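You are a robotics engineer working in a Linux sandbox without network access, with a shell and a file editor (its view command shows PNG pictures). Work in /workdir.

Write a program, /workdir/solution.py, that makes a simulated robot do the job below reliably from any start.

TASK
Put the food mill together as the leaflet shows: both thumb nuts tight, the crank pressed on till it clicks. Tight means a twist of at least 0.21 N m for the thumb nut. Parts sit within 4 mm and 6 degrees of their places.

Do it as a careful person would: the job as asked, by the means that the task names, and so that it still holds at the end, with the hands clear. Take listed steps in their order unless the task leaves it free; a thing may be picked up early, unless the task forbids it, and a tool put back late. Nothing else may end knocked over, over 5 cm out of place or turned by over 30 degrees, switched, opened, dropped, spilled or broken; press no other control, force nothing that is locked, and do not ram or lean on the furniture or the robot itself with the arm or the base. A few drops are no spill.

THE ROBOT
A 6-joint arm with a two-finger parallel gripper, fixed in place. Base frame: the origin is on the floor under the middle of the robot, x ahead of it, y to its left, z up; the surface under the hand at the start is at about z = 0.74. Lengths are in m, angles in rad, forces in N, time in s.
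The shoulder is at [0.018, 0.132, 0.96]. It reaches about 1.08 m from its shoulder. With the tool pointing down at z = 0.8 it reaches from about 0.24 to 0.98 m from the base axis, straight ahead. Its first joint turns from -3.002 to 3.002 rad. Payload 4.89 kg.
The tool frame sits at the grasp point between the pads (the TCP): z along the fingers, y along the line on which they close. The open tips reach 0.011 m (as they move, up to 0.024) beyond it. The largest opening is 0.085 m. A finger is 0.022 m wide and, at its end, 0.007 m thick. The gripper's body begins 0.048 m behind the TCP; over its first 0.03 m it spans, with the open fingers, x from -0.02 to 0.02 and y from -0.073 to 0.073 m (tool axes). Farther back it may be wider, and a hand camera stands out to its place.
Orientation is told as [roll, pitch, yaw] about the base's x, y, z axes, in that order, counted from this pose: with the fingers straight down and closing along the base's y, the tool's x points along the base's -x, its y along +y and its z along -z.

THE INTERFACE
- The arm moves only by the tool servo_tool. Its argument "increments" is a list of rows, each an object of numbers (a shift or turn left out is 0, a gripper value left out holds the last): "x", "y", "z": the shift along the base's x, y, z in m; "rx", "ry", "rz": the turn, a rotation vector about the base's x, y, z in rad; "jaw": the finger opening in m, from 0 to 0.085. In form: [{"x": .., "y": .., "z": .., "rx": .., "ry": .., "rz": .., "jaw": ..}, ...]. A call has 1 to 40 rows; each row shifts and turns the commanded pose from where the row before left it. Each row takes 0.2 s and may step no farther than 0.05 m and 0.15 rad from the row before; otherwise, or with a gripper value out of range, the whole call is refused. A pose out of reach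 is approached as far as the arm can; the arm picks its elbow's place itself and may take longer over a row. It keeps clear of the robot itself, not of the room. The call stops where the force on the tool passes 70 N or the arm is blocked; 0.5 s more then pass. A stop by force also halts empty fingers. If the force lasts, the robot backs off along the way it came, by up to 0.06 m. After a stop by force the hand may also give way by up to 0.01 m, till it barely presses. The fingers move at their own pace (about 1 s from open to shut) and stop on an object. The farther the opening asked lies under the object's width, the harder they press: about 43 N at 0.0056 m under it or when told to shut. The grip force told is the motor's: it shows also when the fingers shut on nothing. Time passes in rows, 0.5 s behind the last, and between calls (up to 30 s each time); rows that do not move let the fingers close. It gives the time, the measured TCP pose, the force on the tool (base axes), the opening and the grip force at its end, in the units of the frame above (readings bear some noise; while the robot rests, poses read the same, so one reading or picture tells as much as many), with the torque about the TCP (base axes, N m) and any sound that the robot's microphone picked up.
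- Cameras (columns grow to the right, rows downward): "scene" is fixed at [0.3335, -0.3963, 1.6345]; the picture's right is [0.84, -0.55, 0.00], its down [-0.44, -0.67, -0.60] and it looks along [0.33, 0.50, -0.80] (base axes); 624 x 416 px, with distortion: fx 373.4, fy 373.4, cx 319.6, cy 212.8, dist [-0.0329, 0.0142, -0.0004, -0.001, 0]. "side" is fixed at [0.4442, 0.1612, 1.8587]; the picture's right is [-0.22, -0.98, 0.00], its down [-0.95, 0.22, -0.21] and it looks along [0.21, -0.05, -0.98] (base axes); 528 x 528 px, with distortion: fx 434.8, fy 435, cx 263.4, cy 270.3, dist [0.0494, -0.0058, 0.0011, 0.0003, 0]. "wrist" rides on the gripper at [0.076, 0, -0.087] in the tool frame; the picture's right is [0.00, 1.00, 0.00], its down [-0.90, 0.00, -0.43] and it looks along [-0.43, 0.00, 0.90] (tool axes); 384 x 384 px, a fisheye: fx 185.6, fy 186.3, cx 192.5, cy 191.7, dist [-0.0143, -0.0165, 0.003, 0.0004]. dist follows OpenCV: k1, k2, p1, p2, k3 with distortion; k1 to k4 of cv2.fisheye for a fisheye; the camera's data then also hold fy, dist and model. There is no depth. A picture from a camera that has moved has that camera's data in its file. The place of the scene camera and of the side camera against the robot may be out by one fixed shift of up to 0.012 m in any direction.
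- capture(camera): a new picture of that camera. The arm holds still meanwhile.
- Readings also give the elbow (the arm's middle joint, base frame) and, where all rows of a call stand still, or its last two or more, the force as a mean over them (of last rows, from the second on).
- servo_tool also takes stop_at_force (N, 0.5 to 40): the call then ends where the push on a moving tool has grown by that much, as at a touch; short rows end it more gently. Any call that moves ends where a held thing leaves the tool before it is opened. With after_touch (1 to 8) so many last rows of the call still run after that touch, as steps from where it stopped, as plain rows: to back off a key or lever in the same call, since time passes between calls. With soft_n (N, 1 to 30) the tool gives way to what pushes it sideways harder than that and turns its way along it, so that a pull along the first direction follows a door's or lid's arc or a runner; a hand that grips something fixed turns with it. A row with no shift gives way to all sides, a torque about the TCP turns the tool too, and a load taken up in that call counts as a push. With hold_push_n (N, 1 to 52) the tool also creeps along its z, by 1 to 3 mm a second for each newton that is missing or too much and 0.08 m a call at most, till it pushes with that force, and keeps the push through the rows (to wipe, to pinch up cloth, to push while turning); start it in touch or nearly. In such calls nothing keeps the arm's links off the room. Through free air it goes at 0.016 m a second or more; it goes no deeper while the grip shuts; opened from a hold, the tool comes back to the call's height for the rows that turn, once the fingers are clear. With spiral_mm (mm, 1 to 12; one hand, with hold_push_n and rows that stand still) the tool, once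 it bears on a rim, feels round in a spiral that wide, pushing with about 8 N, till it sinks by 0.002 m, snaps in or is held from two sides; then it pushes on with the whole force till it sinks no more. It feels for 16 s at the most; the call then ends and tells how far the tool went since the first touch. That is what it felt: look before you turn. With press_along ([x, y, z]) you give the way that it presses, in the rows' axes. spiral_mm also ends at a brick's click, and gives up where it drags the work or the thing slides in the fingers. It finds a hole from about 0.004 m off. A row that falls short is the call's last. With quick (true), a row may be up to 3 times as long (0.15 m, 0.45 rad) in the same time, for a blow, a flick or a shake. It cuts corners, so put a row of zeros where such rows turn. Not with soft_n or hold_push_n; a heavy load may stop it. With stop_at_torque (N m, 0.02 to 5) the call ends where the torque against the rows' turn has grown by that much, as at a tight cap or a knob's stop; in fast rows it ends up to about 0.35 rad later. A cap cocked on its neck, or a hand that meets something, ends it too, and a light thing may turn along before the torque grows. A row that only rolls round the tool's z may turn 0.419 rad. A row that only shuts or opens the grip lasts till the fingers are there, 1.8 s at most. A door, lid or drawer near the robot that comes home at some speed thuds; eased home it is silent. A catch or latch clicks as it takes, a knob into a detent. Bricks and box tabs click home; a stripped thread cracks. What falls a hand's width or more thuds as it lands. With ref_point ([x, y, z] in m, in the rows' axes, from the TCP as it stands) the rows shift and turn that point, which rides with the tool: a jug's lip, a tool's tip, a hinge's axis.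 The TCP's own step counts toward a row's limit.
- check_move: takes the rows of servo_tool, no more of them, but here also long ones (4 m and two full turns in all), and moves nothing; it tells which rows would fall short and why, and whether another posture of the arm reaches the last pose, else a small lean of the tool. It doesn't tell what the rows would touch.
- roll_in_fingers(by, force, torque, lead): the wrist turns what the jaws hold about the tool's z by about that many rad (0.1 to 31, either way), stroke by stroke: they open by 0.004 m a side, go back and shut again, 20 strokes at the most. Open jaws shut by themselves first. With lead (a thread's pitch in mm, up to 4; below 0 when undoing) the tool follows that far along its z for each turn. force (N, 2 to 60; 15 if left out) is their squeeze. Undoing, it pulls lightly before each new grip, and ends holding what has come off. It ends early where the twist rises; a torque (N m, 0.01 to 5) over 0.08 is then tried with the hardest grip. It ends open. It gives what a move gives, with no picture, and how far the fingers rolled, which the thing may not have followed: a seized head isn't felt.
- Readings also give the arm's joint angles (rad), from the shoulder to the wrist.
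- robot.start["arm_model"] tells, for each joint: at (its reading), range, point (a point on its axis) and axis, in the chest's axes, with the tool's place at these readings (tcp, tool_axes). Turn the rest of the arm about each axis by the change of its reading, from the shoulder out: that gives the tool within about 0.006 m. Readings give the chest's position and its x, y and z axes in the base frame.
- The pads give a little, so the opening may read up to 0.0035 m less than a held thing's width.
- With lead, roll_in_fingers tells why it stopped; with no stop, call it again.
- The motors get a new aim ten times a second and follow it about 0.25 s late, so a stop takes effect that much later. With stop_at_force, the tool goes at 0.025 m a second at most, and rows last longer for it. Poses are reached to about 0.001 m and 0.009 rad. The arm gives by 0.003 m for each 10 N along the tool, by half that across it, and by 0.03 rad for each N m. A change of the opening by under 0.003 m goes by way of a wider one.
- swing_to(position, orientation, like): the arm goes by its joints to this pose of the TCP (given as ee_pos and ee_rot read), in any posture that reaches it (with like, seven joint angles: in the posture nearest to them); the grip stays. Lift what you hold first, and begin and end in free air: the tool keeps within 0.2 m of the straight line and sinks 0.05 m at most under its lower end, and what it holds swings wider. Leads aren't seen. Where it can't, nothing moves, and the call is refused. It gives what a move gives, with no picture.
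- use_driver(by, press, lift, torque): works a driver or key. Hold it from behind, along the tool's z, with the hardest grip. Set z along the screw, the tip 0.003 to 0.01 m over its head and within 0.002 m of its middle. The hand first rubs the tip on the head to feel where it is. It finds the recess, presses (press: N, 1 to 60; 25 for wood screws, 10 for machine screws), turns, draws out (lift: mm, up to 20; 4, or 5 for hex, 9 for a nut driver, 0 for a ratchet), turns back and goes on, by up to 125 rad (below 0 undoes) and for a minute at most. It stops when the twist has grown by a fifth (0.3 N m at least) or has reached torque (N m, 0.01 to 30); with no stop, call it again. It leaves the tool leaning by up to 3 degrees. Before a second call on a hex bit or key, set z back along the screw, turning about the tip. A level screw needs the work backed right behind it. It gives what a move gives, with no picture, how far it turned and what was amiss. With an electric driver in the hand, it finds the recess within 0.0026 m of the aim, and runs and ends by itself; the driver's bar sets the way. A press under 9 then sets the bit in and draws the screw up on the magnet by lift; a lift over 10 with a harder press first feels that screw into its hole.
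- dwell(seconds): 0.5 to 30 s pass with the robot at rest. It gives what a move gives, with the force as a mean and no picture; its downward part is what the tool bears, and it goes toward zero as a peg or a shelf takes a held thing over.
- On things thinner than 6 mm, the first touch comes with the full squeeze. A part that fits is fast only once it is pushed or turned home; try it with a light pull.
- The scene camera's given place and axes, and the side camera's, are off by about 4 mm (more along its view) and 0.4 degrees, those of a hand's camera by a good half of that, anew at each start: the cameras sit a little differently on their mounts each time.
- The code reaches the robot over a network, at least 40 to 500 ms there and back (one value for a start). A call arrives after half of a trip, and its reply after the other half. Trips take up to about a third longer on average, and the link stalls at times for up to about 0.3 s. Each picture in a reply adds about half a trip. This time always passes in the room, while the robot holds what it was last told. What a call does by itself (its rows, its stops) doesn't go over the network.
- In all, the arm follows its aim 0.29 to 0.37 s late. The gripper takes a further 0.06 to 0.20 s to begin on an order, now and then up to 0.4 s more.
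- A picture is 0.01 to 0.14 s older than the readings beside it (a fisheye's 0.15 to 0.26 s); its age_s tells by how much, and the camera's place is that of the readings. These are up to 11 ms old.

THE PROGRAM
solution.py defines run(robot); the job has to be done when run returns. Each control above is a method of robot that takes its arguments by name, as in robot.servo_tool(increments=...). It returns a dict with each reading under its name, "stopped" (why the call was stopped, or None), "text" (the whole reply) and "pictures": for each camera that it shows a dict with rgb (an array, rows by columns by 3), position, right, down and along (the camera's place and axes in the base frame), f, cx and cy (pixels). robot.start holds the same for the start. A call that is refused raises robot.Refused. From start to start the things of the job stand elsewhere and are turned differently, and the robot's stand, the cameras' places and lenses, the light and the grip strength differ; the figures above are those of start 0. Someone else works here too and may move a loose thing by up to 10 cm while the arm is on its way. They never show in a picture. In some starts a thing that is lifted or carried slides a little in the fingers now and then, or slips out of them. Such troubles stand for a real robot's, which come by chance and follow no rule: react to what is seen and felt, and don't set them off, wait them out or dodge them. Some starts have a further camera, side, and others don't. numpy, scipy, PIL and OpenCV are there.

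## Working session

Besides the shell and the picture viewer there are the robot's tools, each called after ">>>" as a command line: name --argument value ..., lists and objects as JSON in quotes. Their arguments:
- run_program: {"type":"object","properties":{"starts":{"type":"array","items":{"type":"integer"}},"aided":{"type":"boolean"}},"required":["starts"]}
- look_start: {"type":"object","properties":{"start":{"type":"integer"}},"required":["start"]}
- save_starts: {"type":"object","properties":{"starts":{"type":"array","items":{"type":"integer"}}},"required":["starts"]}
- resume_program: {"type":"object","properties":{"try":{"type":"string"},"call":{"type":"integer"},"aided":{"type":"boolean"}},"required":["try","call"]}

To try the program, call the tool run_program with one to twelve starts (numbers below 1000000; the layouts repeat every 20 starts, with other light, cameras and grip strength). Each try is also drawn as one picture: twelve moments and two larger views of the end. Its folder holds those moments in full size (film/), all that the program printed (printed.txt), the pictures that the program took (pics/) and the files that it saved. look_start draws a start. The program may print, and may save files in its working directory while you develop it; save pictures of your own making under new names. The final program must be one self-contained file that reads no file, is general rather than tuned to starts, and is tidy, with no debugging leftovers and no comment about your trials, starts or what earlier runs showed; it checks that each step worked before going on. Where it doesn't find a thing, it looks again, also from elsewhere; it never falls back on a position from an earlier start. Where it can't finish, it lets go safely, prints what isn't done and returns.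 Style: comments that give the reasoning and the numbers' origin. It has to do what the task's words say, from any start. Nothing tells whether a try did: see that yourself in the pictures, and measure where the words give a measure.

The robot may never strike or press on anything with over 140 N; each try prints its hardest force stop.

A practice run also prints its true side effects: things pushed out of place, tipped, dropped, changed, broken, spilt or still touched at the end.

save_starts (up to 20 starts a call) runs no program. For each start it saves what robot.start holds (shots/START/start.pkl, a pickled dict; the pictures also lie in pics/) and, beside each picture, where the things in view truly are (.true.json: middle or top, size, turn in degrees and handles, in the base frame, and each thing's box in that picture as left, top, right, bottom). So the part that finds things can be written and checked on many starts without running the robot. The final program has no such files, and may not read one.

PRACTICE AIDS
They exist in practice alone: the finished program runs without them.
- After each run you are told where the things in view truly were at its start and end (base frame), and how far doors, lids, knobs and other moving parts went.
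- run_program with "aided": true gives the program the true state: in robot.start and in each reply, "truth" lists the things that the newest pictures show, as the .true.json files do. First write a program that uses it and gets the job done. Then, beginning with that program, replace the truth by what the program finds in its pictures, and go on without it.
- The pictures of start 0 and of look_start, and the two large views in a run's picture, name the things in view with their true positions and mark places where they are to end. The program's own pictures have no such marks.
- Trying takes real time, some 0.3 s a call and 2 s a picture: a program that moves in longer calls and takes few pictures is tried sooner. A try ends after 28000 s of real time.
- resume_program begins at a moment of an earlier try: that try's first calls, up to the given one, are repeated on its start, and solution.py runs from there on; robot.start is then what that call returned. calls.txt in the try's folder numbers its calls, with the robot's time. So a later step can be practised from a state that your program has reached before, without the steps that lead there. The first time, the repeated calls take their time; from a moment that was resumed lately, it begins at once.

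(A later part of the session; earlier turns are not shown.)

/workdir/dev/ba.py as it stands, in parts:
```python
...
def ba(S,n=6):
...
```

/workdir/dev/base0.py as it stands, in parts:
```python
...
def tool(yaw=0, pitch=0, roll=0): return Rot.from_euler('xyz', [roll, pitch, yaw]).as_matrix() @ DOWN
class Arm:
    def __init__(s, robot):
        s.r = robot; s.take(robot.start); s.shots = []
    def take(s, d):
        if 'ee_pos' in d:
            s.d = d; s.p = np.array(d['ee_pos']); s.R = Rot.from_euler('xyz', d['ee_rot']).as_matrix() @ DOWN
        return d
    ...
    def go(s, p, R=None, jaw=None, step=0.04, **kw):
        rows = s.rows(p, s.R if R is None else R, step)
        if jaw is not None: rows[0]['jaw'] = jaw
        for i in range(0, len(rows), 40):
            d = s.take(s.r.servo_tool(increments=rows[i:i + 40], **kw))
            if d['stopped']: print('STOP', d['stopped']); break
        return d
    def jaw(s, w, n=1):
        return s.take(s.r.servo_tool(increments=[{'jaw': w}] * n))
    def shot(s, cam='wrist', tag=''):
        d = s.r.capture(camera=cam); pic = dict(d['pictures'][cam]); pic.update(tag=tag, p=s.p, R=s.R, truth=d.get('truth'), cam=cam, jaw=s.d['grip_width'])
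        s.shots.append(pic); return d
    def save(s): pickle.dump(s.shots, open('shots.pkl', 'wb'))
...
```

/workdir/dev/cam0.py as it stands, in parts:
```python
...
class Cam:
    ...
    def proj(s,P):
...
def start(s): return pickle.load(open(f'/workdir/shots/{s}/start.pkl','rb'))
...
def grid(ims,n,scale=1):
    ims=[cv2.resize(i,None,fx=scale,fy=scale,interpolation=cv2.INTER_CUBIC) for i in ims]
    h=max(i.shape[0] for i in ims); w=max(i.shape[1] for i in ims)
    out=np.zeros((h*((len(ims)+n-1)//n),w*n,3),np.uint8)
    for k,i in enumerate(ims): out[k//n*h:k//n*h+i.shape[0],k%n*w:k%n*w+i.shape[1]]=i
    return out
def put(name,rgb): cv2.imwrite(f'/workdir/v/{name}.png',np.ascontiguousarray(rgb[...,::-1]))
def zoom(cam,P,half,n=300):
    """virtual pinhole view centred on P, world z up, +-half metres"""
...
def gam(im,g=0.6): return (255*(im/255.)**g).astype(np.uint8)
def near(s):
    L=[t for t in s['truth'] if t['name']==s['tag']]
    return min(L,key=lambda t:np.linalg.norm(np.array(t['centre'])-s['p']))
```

```bash
cd /workdir/dev; head -6 ../runs/005_start1/printed.txt; python3 -c "
from ba import *
S=pickle.load(open('../runs/005_start1/shots.pkl','rb'))
for k in range(3): ba(S[k::3])
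for i in range(0,24,3):
    g=[cv2.cvtColor(s['rgb'],cv2.COLOR_RGB2GRAY) for s in S[i:i+3]]
    m=np.zeros((384,384),np.uint8); cv2.circle(m,(192,192),175,255,-1); m[210:]=0
    p=cv2.goodFeaturesToTrack(g[2],60,0.05,5,mask=m)
    print([np.median(np.linalg.norm(cv2.calcOpticalFlowPyrLK(g[2],g[k],p,None)[0]-p,axis=2)).round(2) for k in (0,1)],[((S[i+k]['position']-S[i+2]['position'])*1e3).round(1) for k in (0,1)])
"
```

```text
 5.4 err [-1.5  0.3  1.3] [ 0. -3.  0.] | [ 75.9  -0.2 -86.1] [-430.6    0.6  902.6] d 6.8 err [-1.5  0.2  1.3] [ 0. -3.  0.] | [ 75.8  -0.3 -86.1] [-430.6    0.8  902.6] d 9.7 err [-1.5  0.2  1.3] [ 0. -3.  0.] | [ 75.8  -0.3 -86.1] [-430.5    0.7  902.6] 
  bob 11.8 err [-1.5  0.2  0.9] [ 0. -3.  0.] |   bob 13.7 err [-1.6  0.3  0.9] [ 0. -3.  0.] |   bob 15.6 err [-1.   1.1  1. ] [ 0. -3.  0.] | 
 18.2 err [-0.9  0.9  0.4] [ 0. -2.  3.] | [ 75.5  -0.  -86.2] [-429.     0.4  903.3] d 19.8 err [-0.9  0.9  0.5] [ 0. -2.  3.] | [ 75.5  -0.  -86.1] [-429.     0.4  903.3] d 22.8 err [-0.9  0.9  0.5] [ 0. -2.  3.] | [ 75.5  -0.  -86.1] [-429.     0.4  903.3] 
  bob 24.9 err [-0.8  0.9  0.4] [ 0. -2.  3.] |   bob 26.7 err [-0.7  0.9  0.7] [ 0. -2.  3.] |   bob 28.6 err [-0.7  0.8  1.4] [ 0. -2.  3.] | 
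 31.5 err [-0.8  0.6  0.4] [-3.  3.  4.] | [ 75.9   0.4 -86.2] [-430.1   -1.2  902.8] d 32.9 err [-0.8  0.6  0.4] [-3.  3.  4.] | [ 75.9   0.4 -86.2] [-430.    -1.1  902.8] d 35.9 err [-0.8  0.6  0.4] [-3.  3.  4.] | [ 75.9   0.4 -86.2] [-430.1   -1.1  902.9] 
  bob 38.0 err [-0.8  0.6  0.3] [-3.  3.  4.] |   bob 39.9 err [-0.8  0.5  0.2] [-3.  3.  4.] |   bob 41.7 err [-0.7  0.5  0.9] [-3.  3.  4.] | 
566 0.3029734547545404 0.2416751947158363 [ 0.9427 -1.5997 -4.7848  1.4454 -2.5267  2.7925] [0.1813 0.3616 1.0691 0.8267 0.6214 0.9105]
598 0.28302092447468813 0.23281421505586308 [ 1.041  -1.7861 -3.5841  1.259  -2.235   1.0208] [0.2325 0.37   0.9611 0.8028 0.7035 0.8896]
573 0.285655929404764 0.23897413739675263 [ 0.9099 -1.6181 -3.7557  0.5808 -2.1857  1.5524] [0.2085 0.395  1.0863 0.8752 0.6774 0.9355]
[np.float32(0.15), np.float32(0.07)] [array([0., 0., 0.]), array([0., 0., 0.])]
[np.float32(0.13), np.float32(0.02)] [array([0., 0., 0.]), array([0., 0., 0.])]
[np.float32(0.23), np.float32(0.23)] [array([0., 0., 0.]), array([0., 0., 0.])]
[np.float32(0.44), np.float32(0.33)] [array([0., 0., 0.]), array([0., 0., 0.])]
[np.float32(0.07), np.float32(0.14)] [array([0. , 0. , 0.1]), array([0., 0., 0.])]
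[np.float32(0.1), np.float32(0.02)] [array([0. , 0.1, 0. ]), array([0., 0., 0.])]
[np.float32(0.24), np.float32(0.1)] [array([0., 0., 0.]), array([0., 0., 0.])]
[np.float32(0.08), np.float32(0.14)] [array([ 0. , -0.1,  0. ]), array([0., 0., 0.])]
```

```bash
cd /workdir/dev; python3 - <<'EOF'
s=open('base0.py').read()
s=s.replace("s.r = robot; s.take(robot.start); s.shots = []","s.r = robot; s.take(robot.start); s.shots = []; s.cp, s.cR = s.p, s.R; s.errs=[]")
a=s.index("    def go("); b=s.index("    def jaw(")
s=s[:a]+'''    def go(s, p, R=None, jaw=None, step=0.04, hold=3, **kw):
        R = s.cR if R is None else R
        dp = np.asarray(p) - s.cp; dr = Rot.from_matrix(R @ s.cR.T).as_rotvec()
        n = int(max(1, np.ceil(np.linalg.norm(dp) / step), np.ceil(np.linalg.norm(dr) / 0.14)))
        cum = (np.arange(n + 1)[:, None] / n * np.r_[dp, dr]).round(4)
        rows = [dict(zip(('x', 'y', 'z', 'rx', 'ry', 'rz'), map(float, r))) for r in np.diff(cum, axis=0).round(4)] + [{'x': 0}] * hold
        if jaw is not None: rows[0]['jaw'] = jaw
        s.cp, s.cR = s.cp + cum[-1, :3], R
        for i in range(0, len(rows), 40):
            d = s.take(s.r.servo_tool(increments=rows[i:i + 40], **kw))
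            if d['stopped']: print('STOP', d['stopped']); s.cp, s.cR = s.p, s.R; break
        s.errs.append((s.p - s.cp) * 1e3)
        return d
'''+s[b:]
open('base0.py','w').write(s)
EOF
cat > e5.py <<'EOF'
def run(robot):
    a = Arm(robot)
    T = robot.start['truth']
    st = np.array(T[0]['centre']); ya = np.radians(T[0]['yaw']); posts = [st[:2] + k * 0.09 * np.array([np.cos(ya), np.sin(ya)]) for k in (-1, 1)]
    def ok(p, R):
        pts = [p + R @ np.array(q) for q in ([0.085, 0, -0.1], [0, 0.05, -0.05], [0, -0.05, -0.05], [0, 0, -0.12], [-0.04, 0, -0.11], [0, 0, -0.2])]
        obs = [(q, 0.906, 0.01) for q in posts] + [(np.array(t['centre'][:2]), t['foot_top_z'][1], t['size'][0] / 2 * (t['name']!='mill rotor')) for t in T[1:9]]
        return all(q[2] > h + 0.035 or np.linalg.norm(q[:2] - o) > 0.045 + r for q in pts for o, h, r in obs)
    for t in T:
        n = t['name']; c = np.array(t['centre'])
        if n not in ('mill stand','pulp bowl','mill hopper','sieve disc','mill rotor','bridge bar','thumb nut','mill crank') or c[0] > 0.88: continue
        top = t['foot_top_z'][1]
        V = [([c[0], c[1], top + 0.025], tool(y)) for y in (-1.5, 0, 1.5)] + [([c[0] + 0.05, c[1], top + 0.03], tool(0, 0.25 if c[0]<0.75 else 0))]
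        for y in (-0.9, 0, 0.9):
            back = t['size'][0] / 2 + 0.02 if t['size'][0] > 0.05 else 0
            V.append(([c[0] - back * np.cos(y), c[1] - back * np.sin(y), 0.785 if n != 'mill stand' else 0.87], tool(y, -0.68)))
        for p, R in V:
            if not ok(np.array(p), R) or (R[2, 2] > -0.9 and abs((p - 0.15 * R[:, 2])[1] - 0.03) > 0.42): continue
            a.go([a.p[0], a.p[1], 0.95], hold=0); a.go([p[0], p[1], 0.95], R, hold=0)
            a.go(p, R); a.shot(tag=n)
    a.go([a.p[0], a.p[1], 0.98], tool())
    a.save(); np.save('errs', a.errs)
EOF
cat base0.py e5.py > ../solution.py
```

```text
(no output)
```

>>> run_program --starts '[13,6]' --aided true

```text
start 13: the program ran to its end; ended at 297 s after 177 calls; force stops 0; side effects: none; picture: runs/006_start13/film.png
truly, at the start (base frame, m): mill stand middle [0.705, 0.027, 0.823], turned 156.0 degrees; pulp bowl middle [0.538, 0.355, 0.776], turned 2.0 degrees; mill hopper middle [0.719, 0.377, 0.782], turned 80.0 degrees; sieve disc middle [0.52, -0.173, 0.759], turned -8.0 degrees; mill rotor middle [0.5, 0.075, 0.789], turned -158.0 degrees; bridge bar middle [0.8, -0.26, 0.769], turned -90.0 degrees; thumb nut middle [0.905, -0.271, 0.756], turned 147.0 degrees; thumb nut middle [0.649, -0.417, 0.748], turned -104.0 degrees; mill crank middle [0.504, -0.278, 0.767], turned 178.0 degrees
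truly, at the end (base frame, m): mill stand middle [0.705, 0.027, 0.823], turned 156.0 degrees; pulp bowl middle [0.538, 0.355, 0.776], turned 2.0 degrees; mill hopper middle [0.719, 0.377, 0.782], turned 80.0 degrees; sieve disc middle [0.52, -0.173, 0.759], turned -8.0 degrees; mill rotor middle [0.5, 0.075, 0.789], turned -158.0 degrees; bridge bar middle [0.8, -0.26, 0.769], turned -90.0 degrees; thumb nut middle [0.905, -0.271, 0.756], turned 147.0 degrees; thumb nut middle [0.649, -0.417, 0.748], turned -104.0 degrees; mill crank middle [0.504, -0.278, 0.767], turned 178.0 degrees; mill parts board middle [0.675, -0.26, 0.754], turned -90.0 degrees

start 6: the program ran to its end; ended at 402 s after 225 calls; force stops 0; side effects: none; picture: runs/006_start6/film.png
truly, at the start (base frame, m): mill stand middle [0.492, 0.184, 0.823], turned -180.0 degrees; pulp bowl middle [0.552, 0.365, 0.776], turned 72.0 degrees; mill hopper middle [0.72, 0.461, 0.782], turned -89.0 degrees; sieve disc middle [0.441, 0.014, 0.754], turned 161.0 degrees; mill rotor middle [0.695, 0.147, 0.789], turned -6.0 degrees; bridge bar middle [0.75, -0.16, 0.769], turned -90.0 degrees; thumb nut middle [0.47, -0.17, 0.758], turned 127.0 degrees; thumb nut middle [0.684, -0.159, 0.758], turned -152.0 degrees; mill crank middle [0.642, 0.011, 0.752], turned -30.0 degrees; mill parts board middle [0.625, -0.16, 0.754], turned -90.0 degrees; food mill leaflet middle [0.92, 0.145, 0.873], turned -90.0 degrees
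truly, at the end (base frame, m): mill stand middle [0.492, 0.184, 0.823], turned -180.0 degrees; pulp bowl middle [0.552, 0.365, 0.776], turned 72.0 degrees; mill hopper middle [0.72, 0.461, 0.782], turned -89.0 degrees; sieve disc middle [0.441, 0.014, 0.754], turned 161.0 degrees; mill rotor middle [0.695, 0.147, 0.789], turned -6.0 degrees; bridge bar middle [0.75, -0.16, 0.769], turned -90.0 degrees; thumb nut middle [0.47, -0.17, 0.758], turned 127.0 degrees; thumb nut middle [0.684, -0.159, 0.758], turned -152.0 degrees; mill crank middle [0.642, 0.011, 0.752], turned -30.0 degrees; mill parts board middle [0.625, -0.16, 0.754], turned -90.0 degrees; food mill leaflet middle [0.92, 0.145, 0.873], turned -90.0 degrees; long white dish middle [0.845, -0.23, 0.748], turned -90.0 degrees
```

```bash
cd /workdir/dev; python3 -c "
from ba import *
for r in ('006_start13','006_start6'):
    e=np.load(f'../runs/{r}/errs.npy')[2::3]; print(e.mean(0),e.std(0), e[::4].round(1).tolist())
    S=pickle.load(open(f'../runs/{r}/shots.pkl','rb'))
    x=ba(S); ba(S,10); np.save(f'x_{r}',x)
    print([(i,s['tag'][-4:]) for i,s in enumerate(S) if s['R'][2,2]>-0.9])
S=pickle.load(open('../runs/006_start13/shots.pkl','rb'))+pickle.load(open('../runs/006_start6/shots.pkl','rb'))
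H={'sieve disc':.05,'mill rotor':.06,'thumb nut':.022,'mill crank':.05,'mill stand':.12,'pulp bowl':.075,'mill hopper':.1}
ims=[]
for n in H: ims+=[gam(zoom(Cam(s),near(s)['centre'],H[n],370).rgb) for s in S if s['tag']==n and s['R'][2,2]>-0.9][:3 if n=='mill rotor' else 2]
put('a',grid(ims,5))
"
```

```text
[ 0.0886  0.1636 54.2568] [ 0.4825  0.4503 68.2107] [[-0.3, 0.2, 0.6], [0.4, 0.4, -0.1], [0.8, -0.9, 0.3], [0.0, 0.2, 0.4], [0.7, 0.2, 0.5], [1.3, -0.3, 0.5], [-0.3, -0.5, 0.2], [0.3, 1.1, 141.2], [-0.9, 0.2, 140.5], [-0.4, 0.4, 140.3], [0.6, -0.1, 140.1]]
2426 0.8299428775750743 0.3487727594418462 [-2.584   1.4143  1.01   -2.7677 -0.5801  3.7619] [0.0982 0.1555 0.1109 0.4524 0.302  0.234 ]
2426 0.8299428775750743 0.3485643945387893 [-2.5366  1.5484  0.4345 -3.5069  0.663   3.825   1.1006  2.4468  1.954   0.6406] [0.0999 0.183  0.3288 1.0241 1.4903 0.2408 1.0636 2.6742 2.002  0.7223]
[(4, 'tand'), (5, 'tand'), (6, 'tand'), (11, 'bowl'), (12, 'bowl'), (20, 'disc'), (21, 'disc'), (26, 'otor'), (27, 'otor'), (28, 'otor'), (33, ' bar'), (42, 'rank'), (43, 'rank')]
[-1.9554  1.0464 65.8464] [ 6.8903  2.1163 29.442 ] [[-1.0, -0.2, 0.4], [-0.5, 0.6, 0.6], [-1.3, 0.8, 64.1], [-0.3, -2.3, 64.9], [-20.1, -4.0, 62.7], [-18.5, -0.5, 65.3], [-0.7, 2.4, 72.4], [0.7, -0.3, 69.3], [3.0, 2.7, 73.5], [1.3, -0.0, 69.5], [1.7, 4.4, 69.3], [2.1, 0.5, 69.6], [2.8, 3.0, 72.1], [-0.5, 1.4, 74.6]]
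4821 0.5770468003924419 0.36683281163126874 [-1.5587 -1.813   1.3907 -3.9206 -2.2988  2.3212] [0.0749 0.0867 0.085  0.2874 0.2268 0.1751]
4821 0.5770468003924419 0.3598354851840986 [-1.517  -2.0081  1.3898 -2.8622  0.8626  2.602   0.5573  5.7482 -2.7731 -0.5919] [0.0766 0.1015 0.1533 0.7191 1.2204 0.1907 0.5975 2.1205 1.325  0.4864]
[(4, 'tand'), (5, 'tand'), (6, 'tand'), (11, 'bowl'), (20, 'disc'), (21, 'disc'), (22, 'disc'), (27, 'otor'), (32, ' bar'), (33, ' bar'), (34, ' bar'), (39, ' nut'), (40, ' nut'), (41, ' nut'), (46, ' nut'), (47, ' nut'), (48, ' nut'), (53, 'rank'), (54, 'rank'), (55, 'rank')]
```

View /workdir/v/a.png

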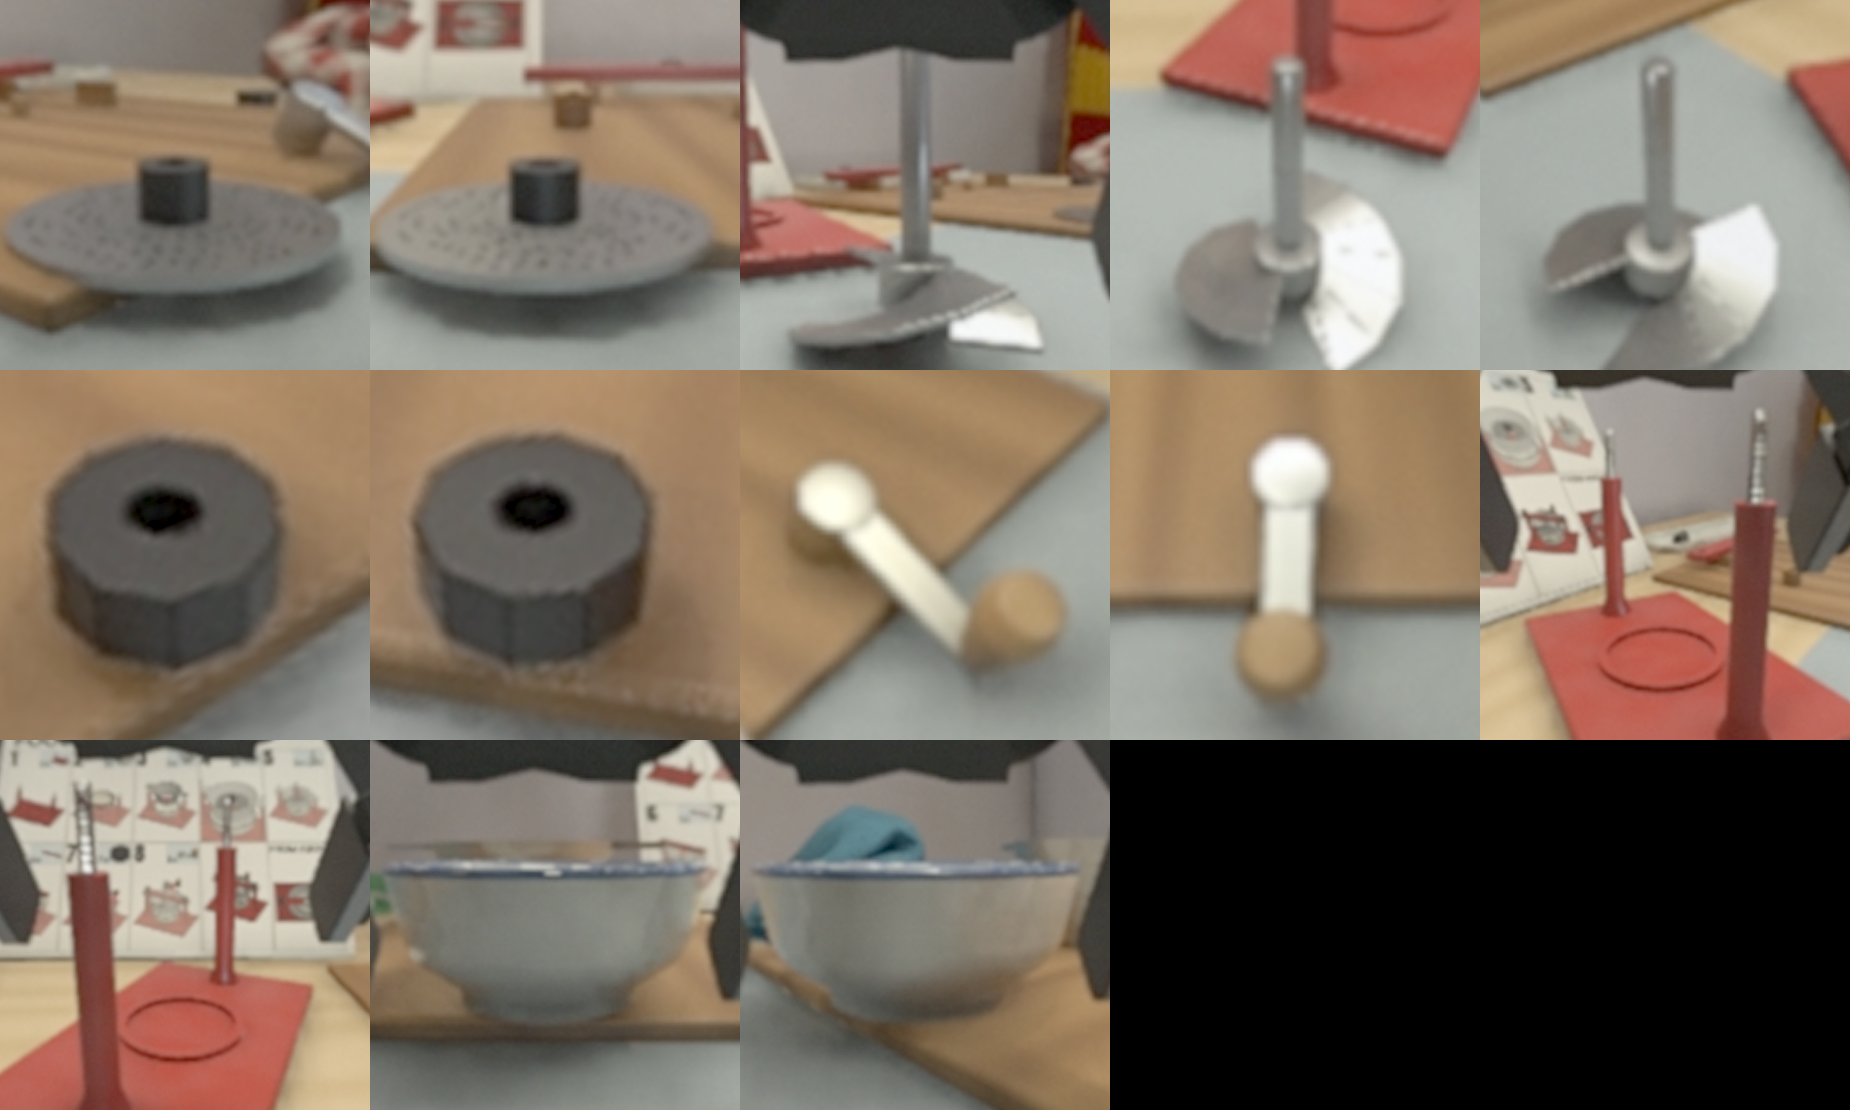

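```bash
mkdir -p /workdir/src; cd /workdir/src; cat > 00_head.py <<'EOF'
"""Puts the food mill together in the leaflet's order.

Every part has a small solid model. It is found by matching the model's outline
and colours in pictures of the hand camera, gripped, measured again in the
fingers, set in its place by touch, and then checked by sight and by feel.

Poses are 4 x 4 matrices in the base frame. Units are m, rad, N and s, except
in the models, which are drawn in mm.
"""
import itertools

import cv2
import numpy as np
from scipy import ndimage
from scipy.spatial import cKDTree
from scipy.spatial.transform import Rotation

MM = 0.001
DEG = np.pi / 180
X, Y, Z = np.eye(3)


# ---------------------------------------------------------------- geometry

def turn(vector):
    return cv2.Rodrigues(np.asarray(vector, float))[0]


def turn_vector(rotation):
    return Rotation.from_matrix(rotation).as_rotvec()


def unit(v):
    v = np.asarray(v, float)
    return v / (np.linalg.norm(v, axis=-1, keepdims=True) + 1e-12)


def norm(v):
    return np.linalg.norm(v, axis=-1)


def angle_between(a, b):
    return np.arctan2(norm(np.cross(a, b)), np.dot(a, b))


def swing(a, b):
    """The shortest rotation that takes direction a to direction b."""
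    return turn(unit(np.cross(a, b)) * angle_between(a, b))


def pose(position=(0, 0, 0), rotation=np.eye(3)):
    matrix = np.eye(4)
    matrix[:3, :3], matrix[:3, 3] = rotation, position
    return matrix


def spin(vector):
    return pose(rotation=turn(vector))


def inverse(matrix):
    return pose(-matrix[:3, :3].T @ matrix[:3, 3], matrix[:3, :3].T)


def apply(matrix, points):
    return np.asarray(points) @ matrix[:3, :3].T + matrix[:3, 3]


def raised(matrix, height):
    return pose(Z * height) @ matrix


def heading(v):
    return np.arctan2(v[1], v[0])


def tilt_of(matrix):
    return angle_between(matrix[:3, 2], Z)


FINGERS_DOWN = turn(Y * np.pi)

EOF
cat > 10_shape.py <<'EOF'

# ------------------------------------------------------------------ models

STEEL, BLACK, RED, CREAM, WOOD, ANY = range(6)


def lathe(profile, paint, sides=32, x=0.0, y=0.0):
    """A turned piece; (radius, height) runs anticlockwise round its section."""
    angles = (np.arange(sides) + 0.5) * 2 * np.pi / sides
    rings = [np.c_[x + r * np.cos(angles), y + r * np.sin(angles), np.full(sides, z)]
             for r, z in profile]
    return np.array(rings), paint


def cylinder(radius, low, high, paint, **where):
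    return lathe([(0, low), (radius, low), (radius, high), (0, high)], paint, **where)


def hole(radius, low, high, paint, x):
    """The two edges of a drilled hole; the plate round it stays solid."""
    lip = radius + 0.01
    return lathe([(lip, high), (radius, high), (radius, low), (lip, low)], paint, 16, x)


def block(xs, ys, zs, paint):
    corners = np.array([(xs[0], ys[0]), (xs[1], ys[0]), (xs[1], ys[1]), (xs[0], ys[1])], float)
    middle = np.tile(corners.mean(0), (4, 1))
    layers = [(middle, zs[0]), (corners, zs[0]), (corners, zs[1]), (middle, zs[1])]
    return np.array([np.c_[ring, np.full(4, z)] for ring, z in layers]), paint


def spread(weights, count):
    """Picks count items evenly by weight; gives their indices and the fraction into each."""
    total = np.cumsum(weights)
    marks = (np.arange(count) + 0.5) / count * total[-1]
    index = np.searchsorted(total, marks)
    return index, 1 - (total[index] - marks) / weights[index]


class Shape:
    """A solid of pieces, each a stack of closed rings, that tells how it looks from a point."""

    def __init__(self, pieces):
        self.pieces = pieces
        quads, paints, edges, sides = [], [], [], []
        for rings, paint in pieces:
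            ring = rings * MM
            ahead = np.roll(ring, -1, 1)
            quad = np.stack([ring[:-1], ahead[:-1], ahead[1:], ring[1:]], 2)
            face = len(paints) + np.arange(quad.shape[0] * quad.shape[1]).reshape(quad.shape[:2])
            quads.append(quad.reshape(-1, 4, 3))
            paints += [paint] * face.size
            edges += [np.stack([ring[1:-1], ahead[1:-1]], 2), np.stack([ring[:-1], ring[1:]], 2)]
            sides += [np.stack([face[:-1], face[1:]], 2), np.stack([np.roll(face, 1, 1), face], 2)]
        quads = np.concatenate(quads)
        self.edges = np.concatenate([e.reshape(-1, 2, 3) for e in edges])
        self.sides = np.concatenate([s.reshape(-1, 2) for s in sides])
        self.middles = quads.mean(1)
        self.normals = unit(np.cross(quads[:, 2] - quads[:, 0], quads[:, 3] - quads[:, 1]))
        self.sharp = self.normals[self.sides].prod(1).sum(1) < np.cos(55 * DEG)

        triangles = np.concatenate([quads[:, [0, 1, 2]], quads[:, [0, 2, 3]]])
        area = norm(np.cross(triangles[:, 1] - triangles[:, 0], triangles[:, 2] - triangles[:, 0])) / 2
        self.triangles = triangles[area > 3e-8]
        # About one point to each 3 mm square: fine enough for clearances of a few mm.
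        index, _ = spread(area, int(np.clip(area.sum() / (3 * MM) ** 2, 400, 6000)))
        shares = np.random.default_rng(0).dirichlet(np.ones(3), len(index))
        self.skin = np.einsum('nk,nkd->nd', shares, triangles[index])
        self.skin_normals = self.normals[index % len(quads)]
        self.skin_paints = np.array(paints)[index % len(quads)]

        self.corners = np.unique(quads.reshape(-1, 3).round(5), axis=0)
        self.centre = (self.corners.min(0) + self.corners.max(0)) / 2
        self.radius = norm(self.corners - self.centre).max()
        self.sketches = {}

    def unhidden(self, points, eye):
        """Which points no face covers. A face must be 0.8 mm nearer, so that none hides its own edge."""
        a, b, c = np.moveaxis(self.triangles - eye, 1, 0)
        duals = np.stack([np.cross(b, c), np.cross(c, a), np.cross(a, b)])
        volume = (a * duals[0]).sum(1)
        front = volume < -1e-13
        duals = (duals[:, front] / volume[front, None]).astype(np.float32)
        rays = (points - eye - 0.8 * MM * unit(points - eye)).astype(np.float32)
        u, v, w = duals @ rays.T
        return ~((np.minimum(np.minimum(u, v), w) > -1e-4) & (u + v + w > 1)).any(0)

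    def outline(self, eye, count):
        """Points and directions on the silhouette and the sharp edges that show from eye."""
        facing = (((eye - self.middles) * self.normals).sum(1) > 0)[self.sides]
        edges = self.edges[(facing[:, 0] != facing[:, 1]) | (self.sharp & facing.any(1))]
        along = edges[:, 1] - edges[:, 0]
        index, share = spread(norm(np.cross(along, unit(edges[:, 0] - eye))), count)
        points = edges[index, 0] + share[:, None] * along[index]
        shown = self.unhidden(points, eye)
        return points[shown], unit(along[index[shown]])

    def surface(self, eye, count):
        """Points that show from eye, with their paints."""
        frontal = (unit(eye - self.skin) * self.skin_normals).sum(1)
        index, _ = spread(np.maximum(frontal - 0.2, 0), count)
        index = index[self.unhidden(self.skin[index], eye)]
        return self.skin[index], self.skin_paints[index]

    def sketch(self, eye):
        """A coarse outline and surface for searching, kept for each 10 degrees or so of view."""
        key = tuple(np.round(unit(eye - self.centre) * 5).astype(int))
        if key not in self.sketches:
            eye = self.centre + 0.27 * unit(np.array(key) + 0.01)
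            self.sketches[key] = self.outline(eye, 80) + self.surface(eye, 30)
        return self.sketches[key]


def joined(placed):
    """One shape out of (shape, pose) pairs."""
    return Shape([(apply(at, rings * MM) / MM, paint)
                  for shape, at in placed for rings, paint in shape.pieces])


def tip_reach(opening):
    """How far the finger tips lie beyond the TCP.

    They swing on links 57.5 mm long, which gives the stated 11 mm open and 24 mm shut.
    """
    return np.sqrt(0.0575 ** 2 - (opening / 2 - 0.0057) ** 2) - 0.033


def hand_boxes(opening):
    """The hand as boxes (low and high corner, tool frame): the two pads come first."""
    half, tip = opening / 2, tip_reach(opening)
    finger = np.array([
        [(-0.011, half, tip - 0.038), (0.011, half + 0.0075, tip)],                  # pad
        [(-0.008, half + 0.007, tip - 0.04), (0.008, half + 0.0135, tip - 0.005)],   # its backing
        [(-0.019, half + 0.002, tip - 0.06), (0.019, half + 0.018, tip - 0.038)],    # knuckle
        [(-0.014, half + 0.012, tip - 0.075), (0.014, half + 0.034, tip - 0.043)],   # outer link
        [(-0.02, half / 2 + 0.002, -0.08), (0.02, half / 2 + 0.022, tip - 0.055)],   # inner link
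        [(-0.014, 0.02, -0.095), (0.014, 0.062 + 0.26 * half, tip - 0.07)]])         # drive link
    body = np.array([
        [(-0.021, -0.04, -0.09), (0.021, 0.04, -0.063)],      # palm
        [(-0.041, -0.041, -0.3), (0.041, 0.041, -0.09)],      # flange and wrist
        [(-0.063, -0.017, -0.135), (-0.03, 0.017, -0.088)],   # box opposite the camera
        [(0.03, -0.017, -0.135), (0.1, 0.017, -0.079)]])      # camera and its bracket
    pairs = np.stack([finger, np.sort(finger * (1, -1, 1), axis=1)], 1).reshape(-1, 2, 3)
    return np.concatenate([pairs, body])


def box_corners(boxes):
    picks = np.array(list(itertools.product((0, 1), repeat=3)))
    return boxes[:, picks, np.arange(3)]

EOF
cat > 30_view.py <<'EOF'

# ------------------------------------------------------------------ seeing

def sample(image, pixels, method=cv2.INTER_LINEAR):
    """The image's values at an n x m x 2 array of pixel positions."""
    return cv2.remap(image, np.ascontiguousarray(pixels, np.float32), None, method)


class View:
    """One picture with its camera. mount is the camera's true pose in its stated frame."""

    def __init__(self, picture, mount=None, hand=None, opening=None):
        self.rgb, self.hand = picture['rgb'], hand
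        axes = np.column_stack([picture[k] for k in ('right', 'down', 'along')])
        self.stated = pose(picture['position'], Rotation.from_matrix(axes).as_matrix())
        self.mount = np.eye(4) if mount is None else mount
        self.focal = np.array([picture['f'], picture.get('fy', picture['f'])])
        self.middle = np.array([picture['cx'], picture['cy']])
        self.dist = np.array(picture.get('dist', np.zeros(5)), float)
        self.fisheye = picture.get('model') == 'fisheye'

        self.usable = np.zeros(self.rgb.shape[:2], np.uint8)
        self.usable[3:-3, 3:-3] = 1
        if self.fisheye:
            rows, columns = np.indices(self.usable.shape)
            self.usable[np.hypot(columns - self.middle[0], rows - self.middle[1]) > self.middle.min() - 7] = 0
        if hand is not None:
            for corners in box_corners(hand_boxes(opening)[:-3]):
                self.cover(apply(hand, corners))
        # The root lifts the dark tones, so that edges on black parts count too;
        # dividing by the median takes the exposure out.
        self.level = np.median(self.rgb[self.usable > 0].max(1))
        tones = (100 * ((self.rgb + 4.0) / self.level) ** 0.7).astype(np.float32)
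        self.slopes = [cv2.Scharr(tones, -1, *order, scale=1 / 32) for order in ((1, 0), (0, 1))]
        self.maps = {}

    @property
    def frame(self):
        return self.stated @ self.mount

    @property
    def eye(self):
        return self.frame[:3, 3]

    def project(self, points):
        x, y, z = np.moveaxis(apply(inverse(self.frame), points), -1, 0)
        k = self.dist
        if self.fisheye:
            r = np.hypot(x, y) + 1e-12
            t = np.arctan2(r, z)
            s = np.minimum(t * t, 2.0)
            gain = t * (1 + s * (k[0] + s * (k[1] + s * (k[2] + s * k[3])))) / r
            flat = [x * gain, y * gain]
        else:
            x, y = x / np.maximum(z, 1e-3), y / np.maximum(z, 1e-3)
            s = np.minimum(x * x + y * y, 2.0)
            gain = 1 + s * (k[0] + s * (k[1] + s * k[4]))
            flat = [x * gain + 2 * k[2] * x * y + k[3] * (s + 2 * x * x),
                    y * gain + 2 * k[3] * x * y + k[2] * (s + 2 * y * y)]
        return np.stack(flat, -1) * self.focal + self.middle

    def project_with_slope(self, points):
        """Pixels (n x 2) and how they move per metre along the base's axes (n x 3 x 2)."""
        pixels = self.project(points[:, None] + 1e-4 * np.eye(4, 3))
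        return pixels[:, 3], (pixels[:, :3] - pixels[:, 3:]) / 1e-4

    def shows(self, pixels):
        columns, rows = np.moveaxis(np.round(pixels).astype(int), -1, 0)
        height, width = self.usable.shape
        return self.usable[rows.clip(0, height - 1), columns.clip(0, width - 1)] > 0

    def cover(self, points):
        """Rules out the pixels behind a convex thing, with 2 pixels to spare."""
        hull = cv2.convexHull(np.round(self.project(points)).astype(np.int32))
        cv2.fillConvexPoly(self.usable, hull, 0)
        cv2.polylines(self.usable, [hull], True, 0, 3)

    def match_edges(self, shape, at, count, reach):
        """Pairs the model's outline with the picture's edges within about reach pixels.

        Gives for each outline point its place, the pixels it moves across the edge
        per metre, the way to the edge in pixels, and the edge's clearness (0 to 1).
        """
        points, along = shape.outline(apply(inverse(at), self.eye), count)
        points, along = apply(at, points), along @ at[:3, :3].T
        pixels, slope = self.project_with_slope(points)
        shown = self.shows(pixels)
        points, along, pixels, slope = points[shown], along[shown], pixels[shown], slope[shown]
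        if not len(points):
            return points, points, np.zeros(0), np.zeros(0)
        tangent = unit(np.einsum('nk,nkd->nd', along, slope))
        normal = tangent[:, ::-1] * (1, -1)
        steps = np.arange(-np.ceil(2.2 * reach) - 1, np.ceil(2.2 * reach) + 1.1, 0.5)
        line = pixels[:, None] + steps[:, None] * normal[:, None]
        slopes = np.stack([sample(s, line, cv2.INTER_CUBIC) for s in self.slopes], -1)
        across = norm(np.einsum('nscd,nd->nsc', slopes, normal))
        lengthwise = norm(np.einsum('nscd,nd->nsc', slopes, tangent))
        before, here, after = across[:, :-2], across[:, 1:-1], across[:, 2:]
        peak = (here > before) & (here >= after) & self.shows(line[:, 1:-1])
        offset = steps[1:-1] + 0.25 * (after - before) / np.maximum(2 * here - before - after, 1e-6) * peak
        strength = np.maximum(here - 1.5 * lengthwise[:, 1:-1], 0)
        clear = peak * strength ** 2 / (strength ** 2 + EDGE_GRAIN ** 2)
        best = (clear * strength ** 0.25 * np.exp(-0.5 * (offset / reach) ** 2)).argmax(1)
        each = np.arange(len(best))
        return points, np.einsum('nkd,nd->nk', slope, normal), offset[each, best], clear[each, best]


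# Tone steps per pixel below this are mostly the camera's grain or the wood's figure.
EDGE_GRAIN = 1.5
# How far a fit may leave its guess before that costs as much as a pixel: shifts, then turns.
FREE = np.r_[[0.01] * 3, [0.3] * 3]
LEVEL = np.r_[0.01, 0.01, 0.01, 1e-4, 1e-4, 0.3]


def nudged(at, about, step):
    return pose(about + step[:3]) @ spin(step[3:6]) @ pose(-about) @ at


def fit(shape, at, views, reaches=(4, 3, 2, 1.5, 1, 1), slack=FREE, count=260, mount=None):
    """Moves a model till its outline lies on the edges of all views (robust least squares).

    slack weighs the shift and turn from the guess, in the model's axes. If the
    views' common mount is given, it is corrected in place along with the pose.
    """
    guess = at
    axes = np.kron(np.eye(2), guess[:3, :3].T) / slack[:, None]
    for reach in reaches:
        about = apply(at, shape.centre)
        rows, misses, weights = [], [], []
        for view in views:
            points, slope, miss, clear = view.match_edges(shape, at, count, reach)
            row = [slope, np.cross(points - about, slope)]
            if mount is not None:
                row += [-slope @ view.frame[:3, :3], -np.cross(points - view.eye, slope) @ view.frame[:3, :3]]
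            rows.append(np.hstack(row))
            misses.append(miss)
            weights.append(clear)
        rows, misses, weights = np.vstack(rows), np.concatenate(misses), np.concatenate(weights)
        prior = np.zeros((rows.shape[1],) * 2)
        prior[:6, :6] = axes.T @ axes
        gone = np.r_[about - apply(guess, shape.centre), turn_vector(at[:3, :3] @ guess[:3, :3].T)]
        if mount is not None:
            # The mount is said to be off by some 2.5 mm and 0.25 degrees.
            prior[6:, 6:] = np.diag(np.repeat([2.5 * MM, 0.25 * DEG], 3) ** -2.0) * 4
            gone = np.r_[gone, mount[:3, 3], turn_vector(mount[:3, :3])]
        step = np.zeros(len(prior))
        for scale in reach * np.array([1, 0.7, 0.5, 0.5]):
            weighted = rows.T * (weights / (1 + ((misses - rows @ step) / scale) ** 2))
            step = np.linalg.solve(weighted @ rows + prior, weighted @ misses - prior @ gone)
        at = nudged(at, about, step)
        if mount is not None:
            mount[:] = mount @ pose(step[6:9], turn(step[9:]))
    return at


def edge_agreement(shape, at, views, count=260):
    """The share of the outline that lies on an edge of the pictures, to about a pixel."""
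    hits = [clear * np.exp(-0.5 * miss ** 2)
            for _, _, miss, clear in (view.match_edges(shape, at, count, 1) for view in views)]
    hits = np.concatenate(hits)
    return hits.sum() / max(len(hits), 0.2 * count)

EOF
cd ../dev; cat > meas.py <<'EOF'
import sys,pickle,glob
for f in ('00_head','10_shape','30_view'): exec(open(f'/workdir/src/{f}.py').read())
from cam0 import Cam,zoom,gam,grid,put,near
np.set_printoptions(precision=2,suppress=True,linewidth=200)
def load(run,tag,nth=0):
    S=pickle.load(open(f'/workdir/runs/{run}/shots.pkl','rb')); x=np.load(f'/workdir/dev/x_{run}.npy'); M=pose(x[:3],turn(x[3:6]))
    S=[s for s in S if s['tag']==tag]; cs=[]
    for s in S:
        if near(s)['centre'] not in cs: cs.append(near(s)['centre'])
    S=[s for s in S if near(s)['centre']==cs[nth]]
    V=[View(s,M,pose(s['p'],s['R']),s['jaw']) for s in S]
    return V,near(S[0]),M
def draw(v,shape,at,n=370,half=None,centre=None,count=300,dots=True):
    c=Cam(dict(rgb=v.rgb,position=v.eye,right=v.frame[:3,0],down=v.frame[:3,1],along=v.frame[:3,2],f=v.focal[0],fy=v.focal[1],cx=v.middle[0],cy=v.middle[1],dist=v.dist,model='fisheye' if v.fisheye else 'radial'))
    z=zoom(c,apply(at,shape.centre if centre is None else centre),half or shape.radius*1.05,n); im=gam(z.rgb).copy()
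    p,_=shape.outline(apply(inverse(at),v.eye),count); p=apply(at,p)
    if dots:
      for q,ok in zip(z.proj(p),v.shows(v.project(p))):
        x,y=np.round(q).astype(int)
        if 0<=x<n-1 and 0<=y<n-1: im[y,x]=im[y+1,x]=(0,255,0) if ok else (255,0,255)
    return im
def shapefit(make,P,sets,free,its=4,reach=1.3):
    """sets: list of [views, pose]; Gauss-Newton on the named sizes"""
    for it in range(its):
        sh=Shape(make(**P)); ds=[Shape(make(**{**P,k:P[k]+0.05})).edges-sh.edges for k in free]
        A=[];b=[];w=[]
        for si,s in enumerate(sets):
            at=s[1]; about=apply(at,sh.centre)
            for v in s[0]:
                p,sl,m,c=v.match_edges(sh,at,700,reach)
                if not len(p): continue
                q=apply(inverse(at),p); e0=sh.edges[:,0]; d=sh.edges[:,1]-e0
                t=((np.einsum('nd,ed->ne',q,d)-(e0*d).sum(1))/((d*d).sum(1)+1e-15)).clip(0,1)
                i=norm(e0+t[...,None]*d-q[:,None]).argmin(1); t=t[np.arange(len(i)),i][:,None]
                J=np.zeros((len(p),len(free)+6*len(sets)))
                for k,dd in enumerate(ds): J[:,k]=(((dd[i,0]*(1-t)+dd[i,1]*t)/0.05@at[:3,:3].T)*sl).sum(1)
                J[:,len(free)+6*si:len(free)+6*si+6]=np.c_[sl,np.cross(p-about,sl)]
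                A.append(J);b.append(m);w.append(c)
        A=np.vstack(A);b=np.concatenate(b);w=np.concatenate(w); x=np.zeros(A.shape[1])
        for sc in (1.5,1,.7,.7):
            W=A.T*(w/(1+((b-A@x)/sc)**2)); H=W@A+np.eye(len(x))*np.r_[[1]*len(free),[10]*6*len(sets)]; x=np.linalg.solve(H,W@b)
        for k,n in enumerate(free): P[n]+=x[k]
        for si,s in enumerate(sets): s[1]=nudged(s[1],apply(s[1],sh.centre),x[len(free)+6*si:][:6])
    sh=Shape(make(**P))
    print({k:round(float(P[k]),2) for k in free})
    for s in sets: print('  centre',apply(s[1],sh.centre)*1e3,'yaw %.1f tilt %.1f agree %.2f'%(heading(s[1][:3,0])/DEG,tilt_of(s[1])/DEG,edge_agreement(sh,s[1],s[0])))
    return sh
def init(sh,V,t,yaws=(0,)):
    best=[]
    for dy in yaws:
      for d in ([0] if t['tilt']==0 else np.arange(0,360,45)):
        R=turn(Z*(t['yaw']+dy)*DEG)@turn(t['tilt']*DEG*np.array([np.cos(d*DEG),np.sin(d*DEG),0]))
        at=fit(sh,pose(t['centre'],R)@pose(-sh.centre),V,(3,2,2,1.5,1)); best.append((edge_agreement(sh,at,V),at))
    return max(best,key=lambda b:b[0])[1]
def stand(L=115,W=75,T=12,px=90,pr=9,fr=14,fz=26,pz=134,sr=4,sz=163,tr=2.5,tz=166,ri=35,ro=38,rz=15):
    out=[block((-L,L),(-W,W),(0,T),RED),lathe([(ro+.01,T),(ro,T),(ro,rz),(ri,rz),(ri,T),(ri-.01,T)],RED,48)]
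    for x in (-px,px): out+=[lathe([(fr,T),(pr,fz),(pr,pz),(0,pz)],RED,24,x),lathe([(sr,pz),(sr,sz),(tr,tz),(0,tz)],STEEL,20,x)]
    return out
def bar(L=105,W=14,T=10,px=90,r=4.7,rc=6): return [block((-L,L),(-W,W),(0,T),RED),hole(r,0,T,RED,-px),hole(r,0,T,RED,px),hole(rc,0,T,RED,0)]
def disc(R=44.5,T=2,br=10,H=18,hr=4.5): return [cylinder(R,0,T,STEEL,sides=48),lathe([(br+.01,T),(br,T),(br,H),(hr,H),(hr,T)],BLACK,24)]
def nut(R=14,H=17,z0=3,hr=4.3,cr=8): return [lathe([(hr,z0),(R,z0),(R,H),(hr,H),(hr,z0)],BLACK,10),lathe([(hr,z0),(hr,0),(cr,0),(cr,z0)],BLACK,10)]
def hopper(R=67.5,Ri=65.5,H=65,r0=47.5,zk=10,ri=45.5,lz=3,lr=39,L=105,W=15,e0=61,e1=65,px=90,hr=5):
    out=[lathe([(lr,lz),(lr,0),(r0,0),(r0,zk),(R,H),(Ri,H),(ri,zk),(ri,lz),(lr,lz),(lr,lz-.01)],STEEL,48)]
    for s in (-1,1): out+=[block(sorted((s*65,s*L)),(-W,W),(e0,e1),STEEL),hole(hr,e0,e1,STEEL,s*px)]
    return out
def crank(hr=10,H=22,br=5,W=6,a0=16,a1=21,L=65,kx=59,k0=6,k1=12,kz=44,k2=11,kz2=52,k3=8,KH=56):
    return [lathe([(br,15),(br,0),(hr,0),(hr,H),(0,H)],STEEL,24),block((7,L),(-W,W),(a0,a1),STEEL),lathe([(k0,a1),(k1,kz),(k2,kz2),(k3,KH),(0,KH)],WOOD,24,kx)]
def rotor(pr=4,h0=12,h1=26,hr=11,sr=5,sz=96,tr=3,H=99,R=41,a0=0,span=150,z0=8,z1=24,t=1.5,n=5,i0=8,i1=24):
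    out=[lathe([(0,0),(pr,0),(pr,h0),(hr,h0),(hr,h1),(sr,h1),(sr,sz),(tr,H),(0,H)],STEEL,24)]
    for ph in (0,180):
        rings=[]
        for s in np.r_[0,np.linspace(0,1,n+1),1]:
            a=(ph+a0+span*s)*DEG; z=z0+(z1-z0)*s; zi=i0+(i1-i0)*s
            rings.append([(r*np.cos(a),r*np.sin(a),h) for r,h in ((hr,zi),(hr,zi+t),(R,z+t),(R,z))])
        rings=np.array(rings); rings[0]=rings[0].mean(0); rings[-1]=rings[-1].mean(0)
        out.append((rings,STEEL))
    return out
def bowl(r0=31,z1=6,r1=33,r2=45,r3=54,r4=57.5,r5=59.5,R=62,zr=51.5,ri=58.5,zi=52.5,fr=30,fz=8):
    return [lathe([(0,0),(r0,0),(r1,z1),(r2,13),(r3,25),(r4,37),(r5,48),(R,zr),(ri,zi),(r5-3.5,47),(r4-3.5,37),(r3-3.5,26),(r2-3,16),(fr,fz),(0,fz)],CREAM,48)]
import inspect
def defaults(f): return {k:p.default for k,p in inspect.signature(f).parameters.items()}
RUNS=('006_start13','006_start6')
EOF
cat > m1.py <<'EOF'
from meas import *
import time
P=defaults(stand); sh=Shape(stand()); sets=[]; Ms=[]
for r in RUNS:
    V,t,M=load(r,'mill stand'); t0=time.time(); sets.append([V,init(sh,V,t)]); Ms.append(M); print(time.time()-t0)
sh=shapefit(stand,P,sets,list(P),5,2); sh=shapefit(stand,P,sets,list(P),3)
for s,M in zip(sets,Ms):
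    print(M[:3,3]*1e3,turn_vector(M[:3,:3])*1e3,end=' -> '); s[1]=fit(sh,s[1],s[0],(2,1.5,1,1,1),mount=M,count=600); print(M[:3,3]*1e3,turn_vector(M[:3,:3])*1e3,s[1][:3,3]*1e3)
V,at=sets[0]
put('a',grid([draw(V[i],sh,at,450,0.13,count=500) for i in (0,4)]+[draw(V[i],sh,at,450,0.025,[0.09,0,0.148],count=2500) for i in (1,4,5)]+[draw(V[i],sh,at,450,0.05,[0.0,0,0.012],count=1000) for i in (0,4)]+[draw(V[4],sh,at,450,0.03,[0.09,0,0.02],count=2000)],4))
EOF
python3 m1.py
```

```text
0.07217669486999512
0.06836414337158203
{'L': 114.38, 'W': 74.69, 'T': 13.21, 'px': 90.03, 'pr': 8.52, 'fr': 13.9, 'fz': 26.67, 'pz': 131.26, 'sr': 3.57, 'sz': 164.51, 'tr': 3.07, 'tz': 167.47, 'ri': 38.14, 'ro': 38.57, 'rz': 14.97}
  centre [705.15  27.11 821.04] yaw 155.5 tilt 0.1 agree 0.77
  centre [491.42 184.09 820.95] yaw -179.6 tilt 0.2 agree 0.79
{'L': 114.33, 'W': 74.68, 'T': 13.61, 'px': 90.03, 'pr': 8.53, 'fr': 13.81, 'fz': 26.87, 'pz': 131.51, 'sr': 3.65, 'sz': 164.6, 'tr': 3.0, 'tz': 167.9, 'ri': 38.8, 'ro': 38.83, 'rz': 15.59}
  centre [705.18  27.12 820.97] yaw 155.5 tilt 0.1 agree 0.75
  centre [491.51 184.03 820.84] yaw -179.6 tilt 0.1 agree 0.77
[-2.58  1.41  1.01] [-2.77 -0.58  3.76] -> [-2.89  1.27  0.5 ] [-3.81  0.7   2.23] [705.04  27.   737.2 ]
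[-1.56 -1.81  1.39] [-3.92 -2.3   2.32] -> [-1.97 -2.33  2.29] [-4.69 -1.14  3.77] [491.41 183.87 736.38]
```

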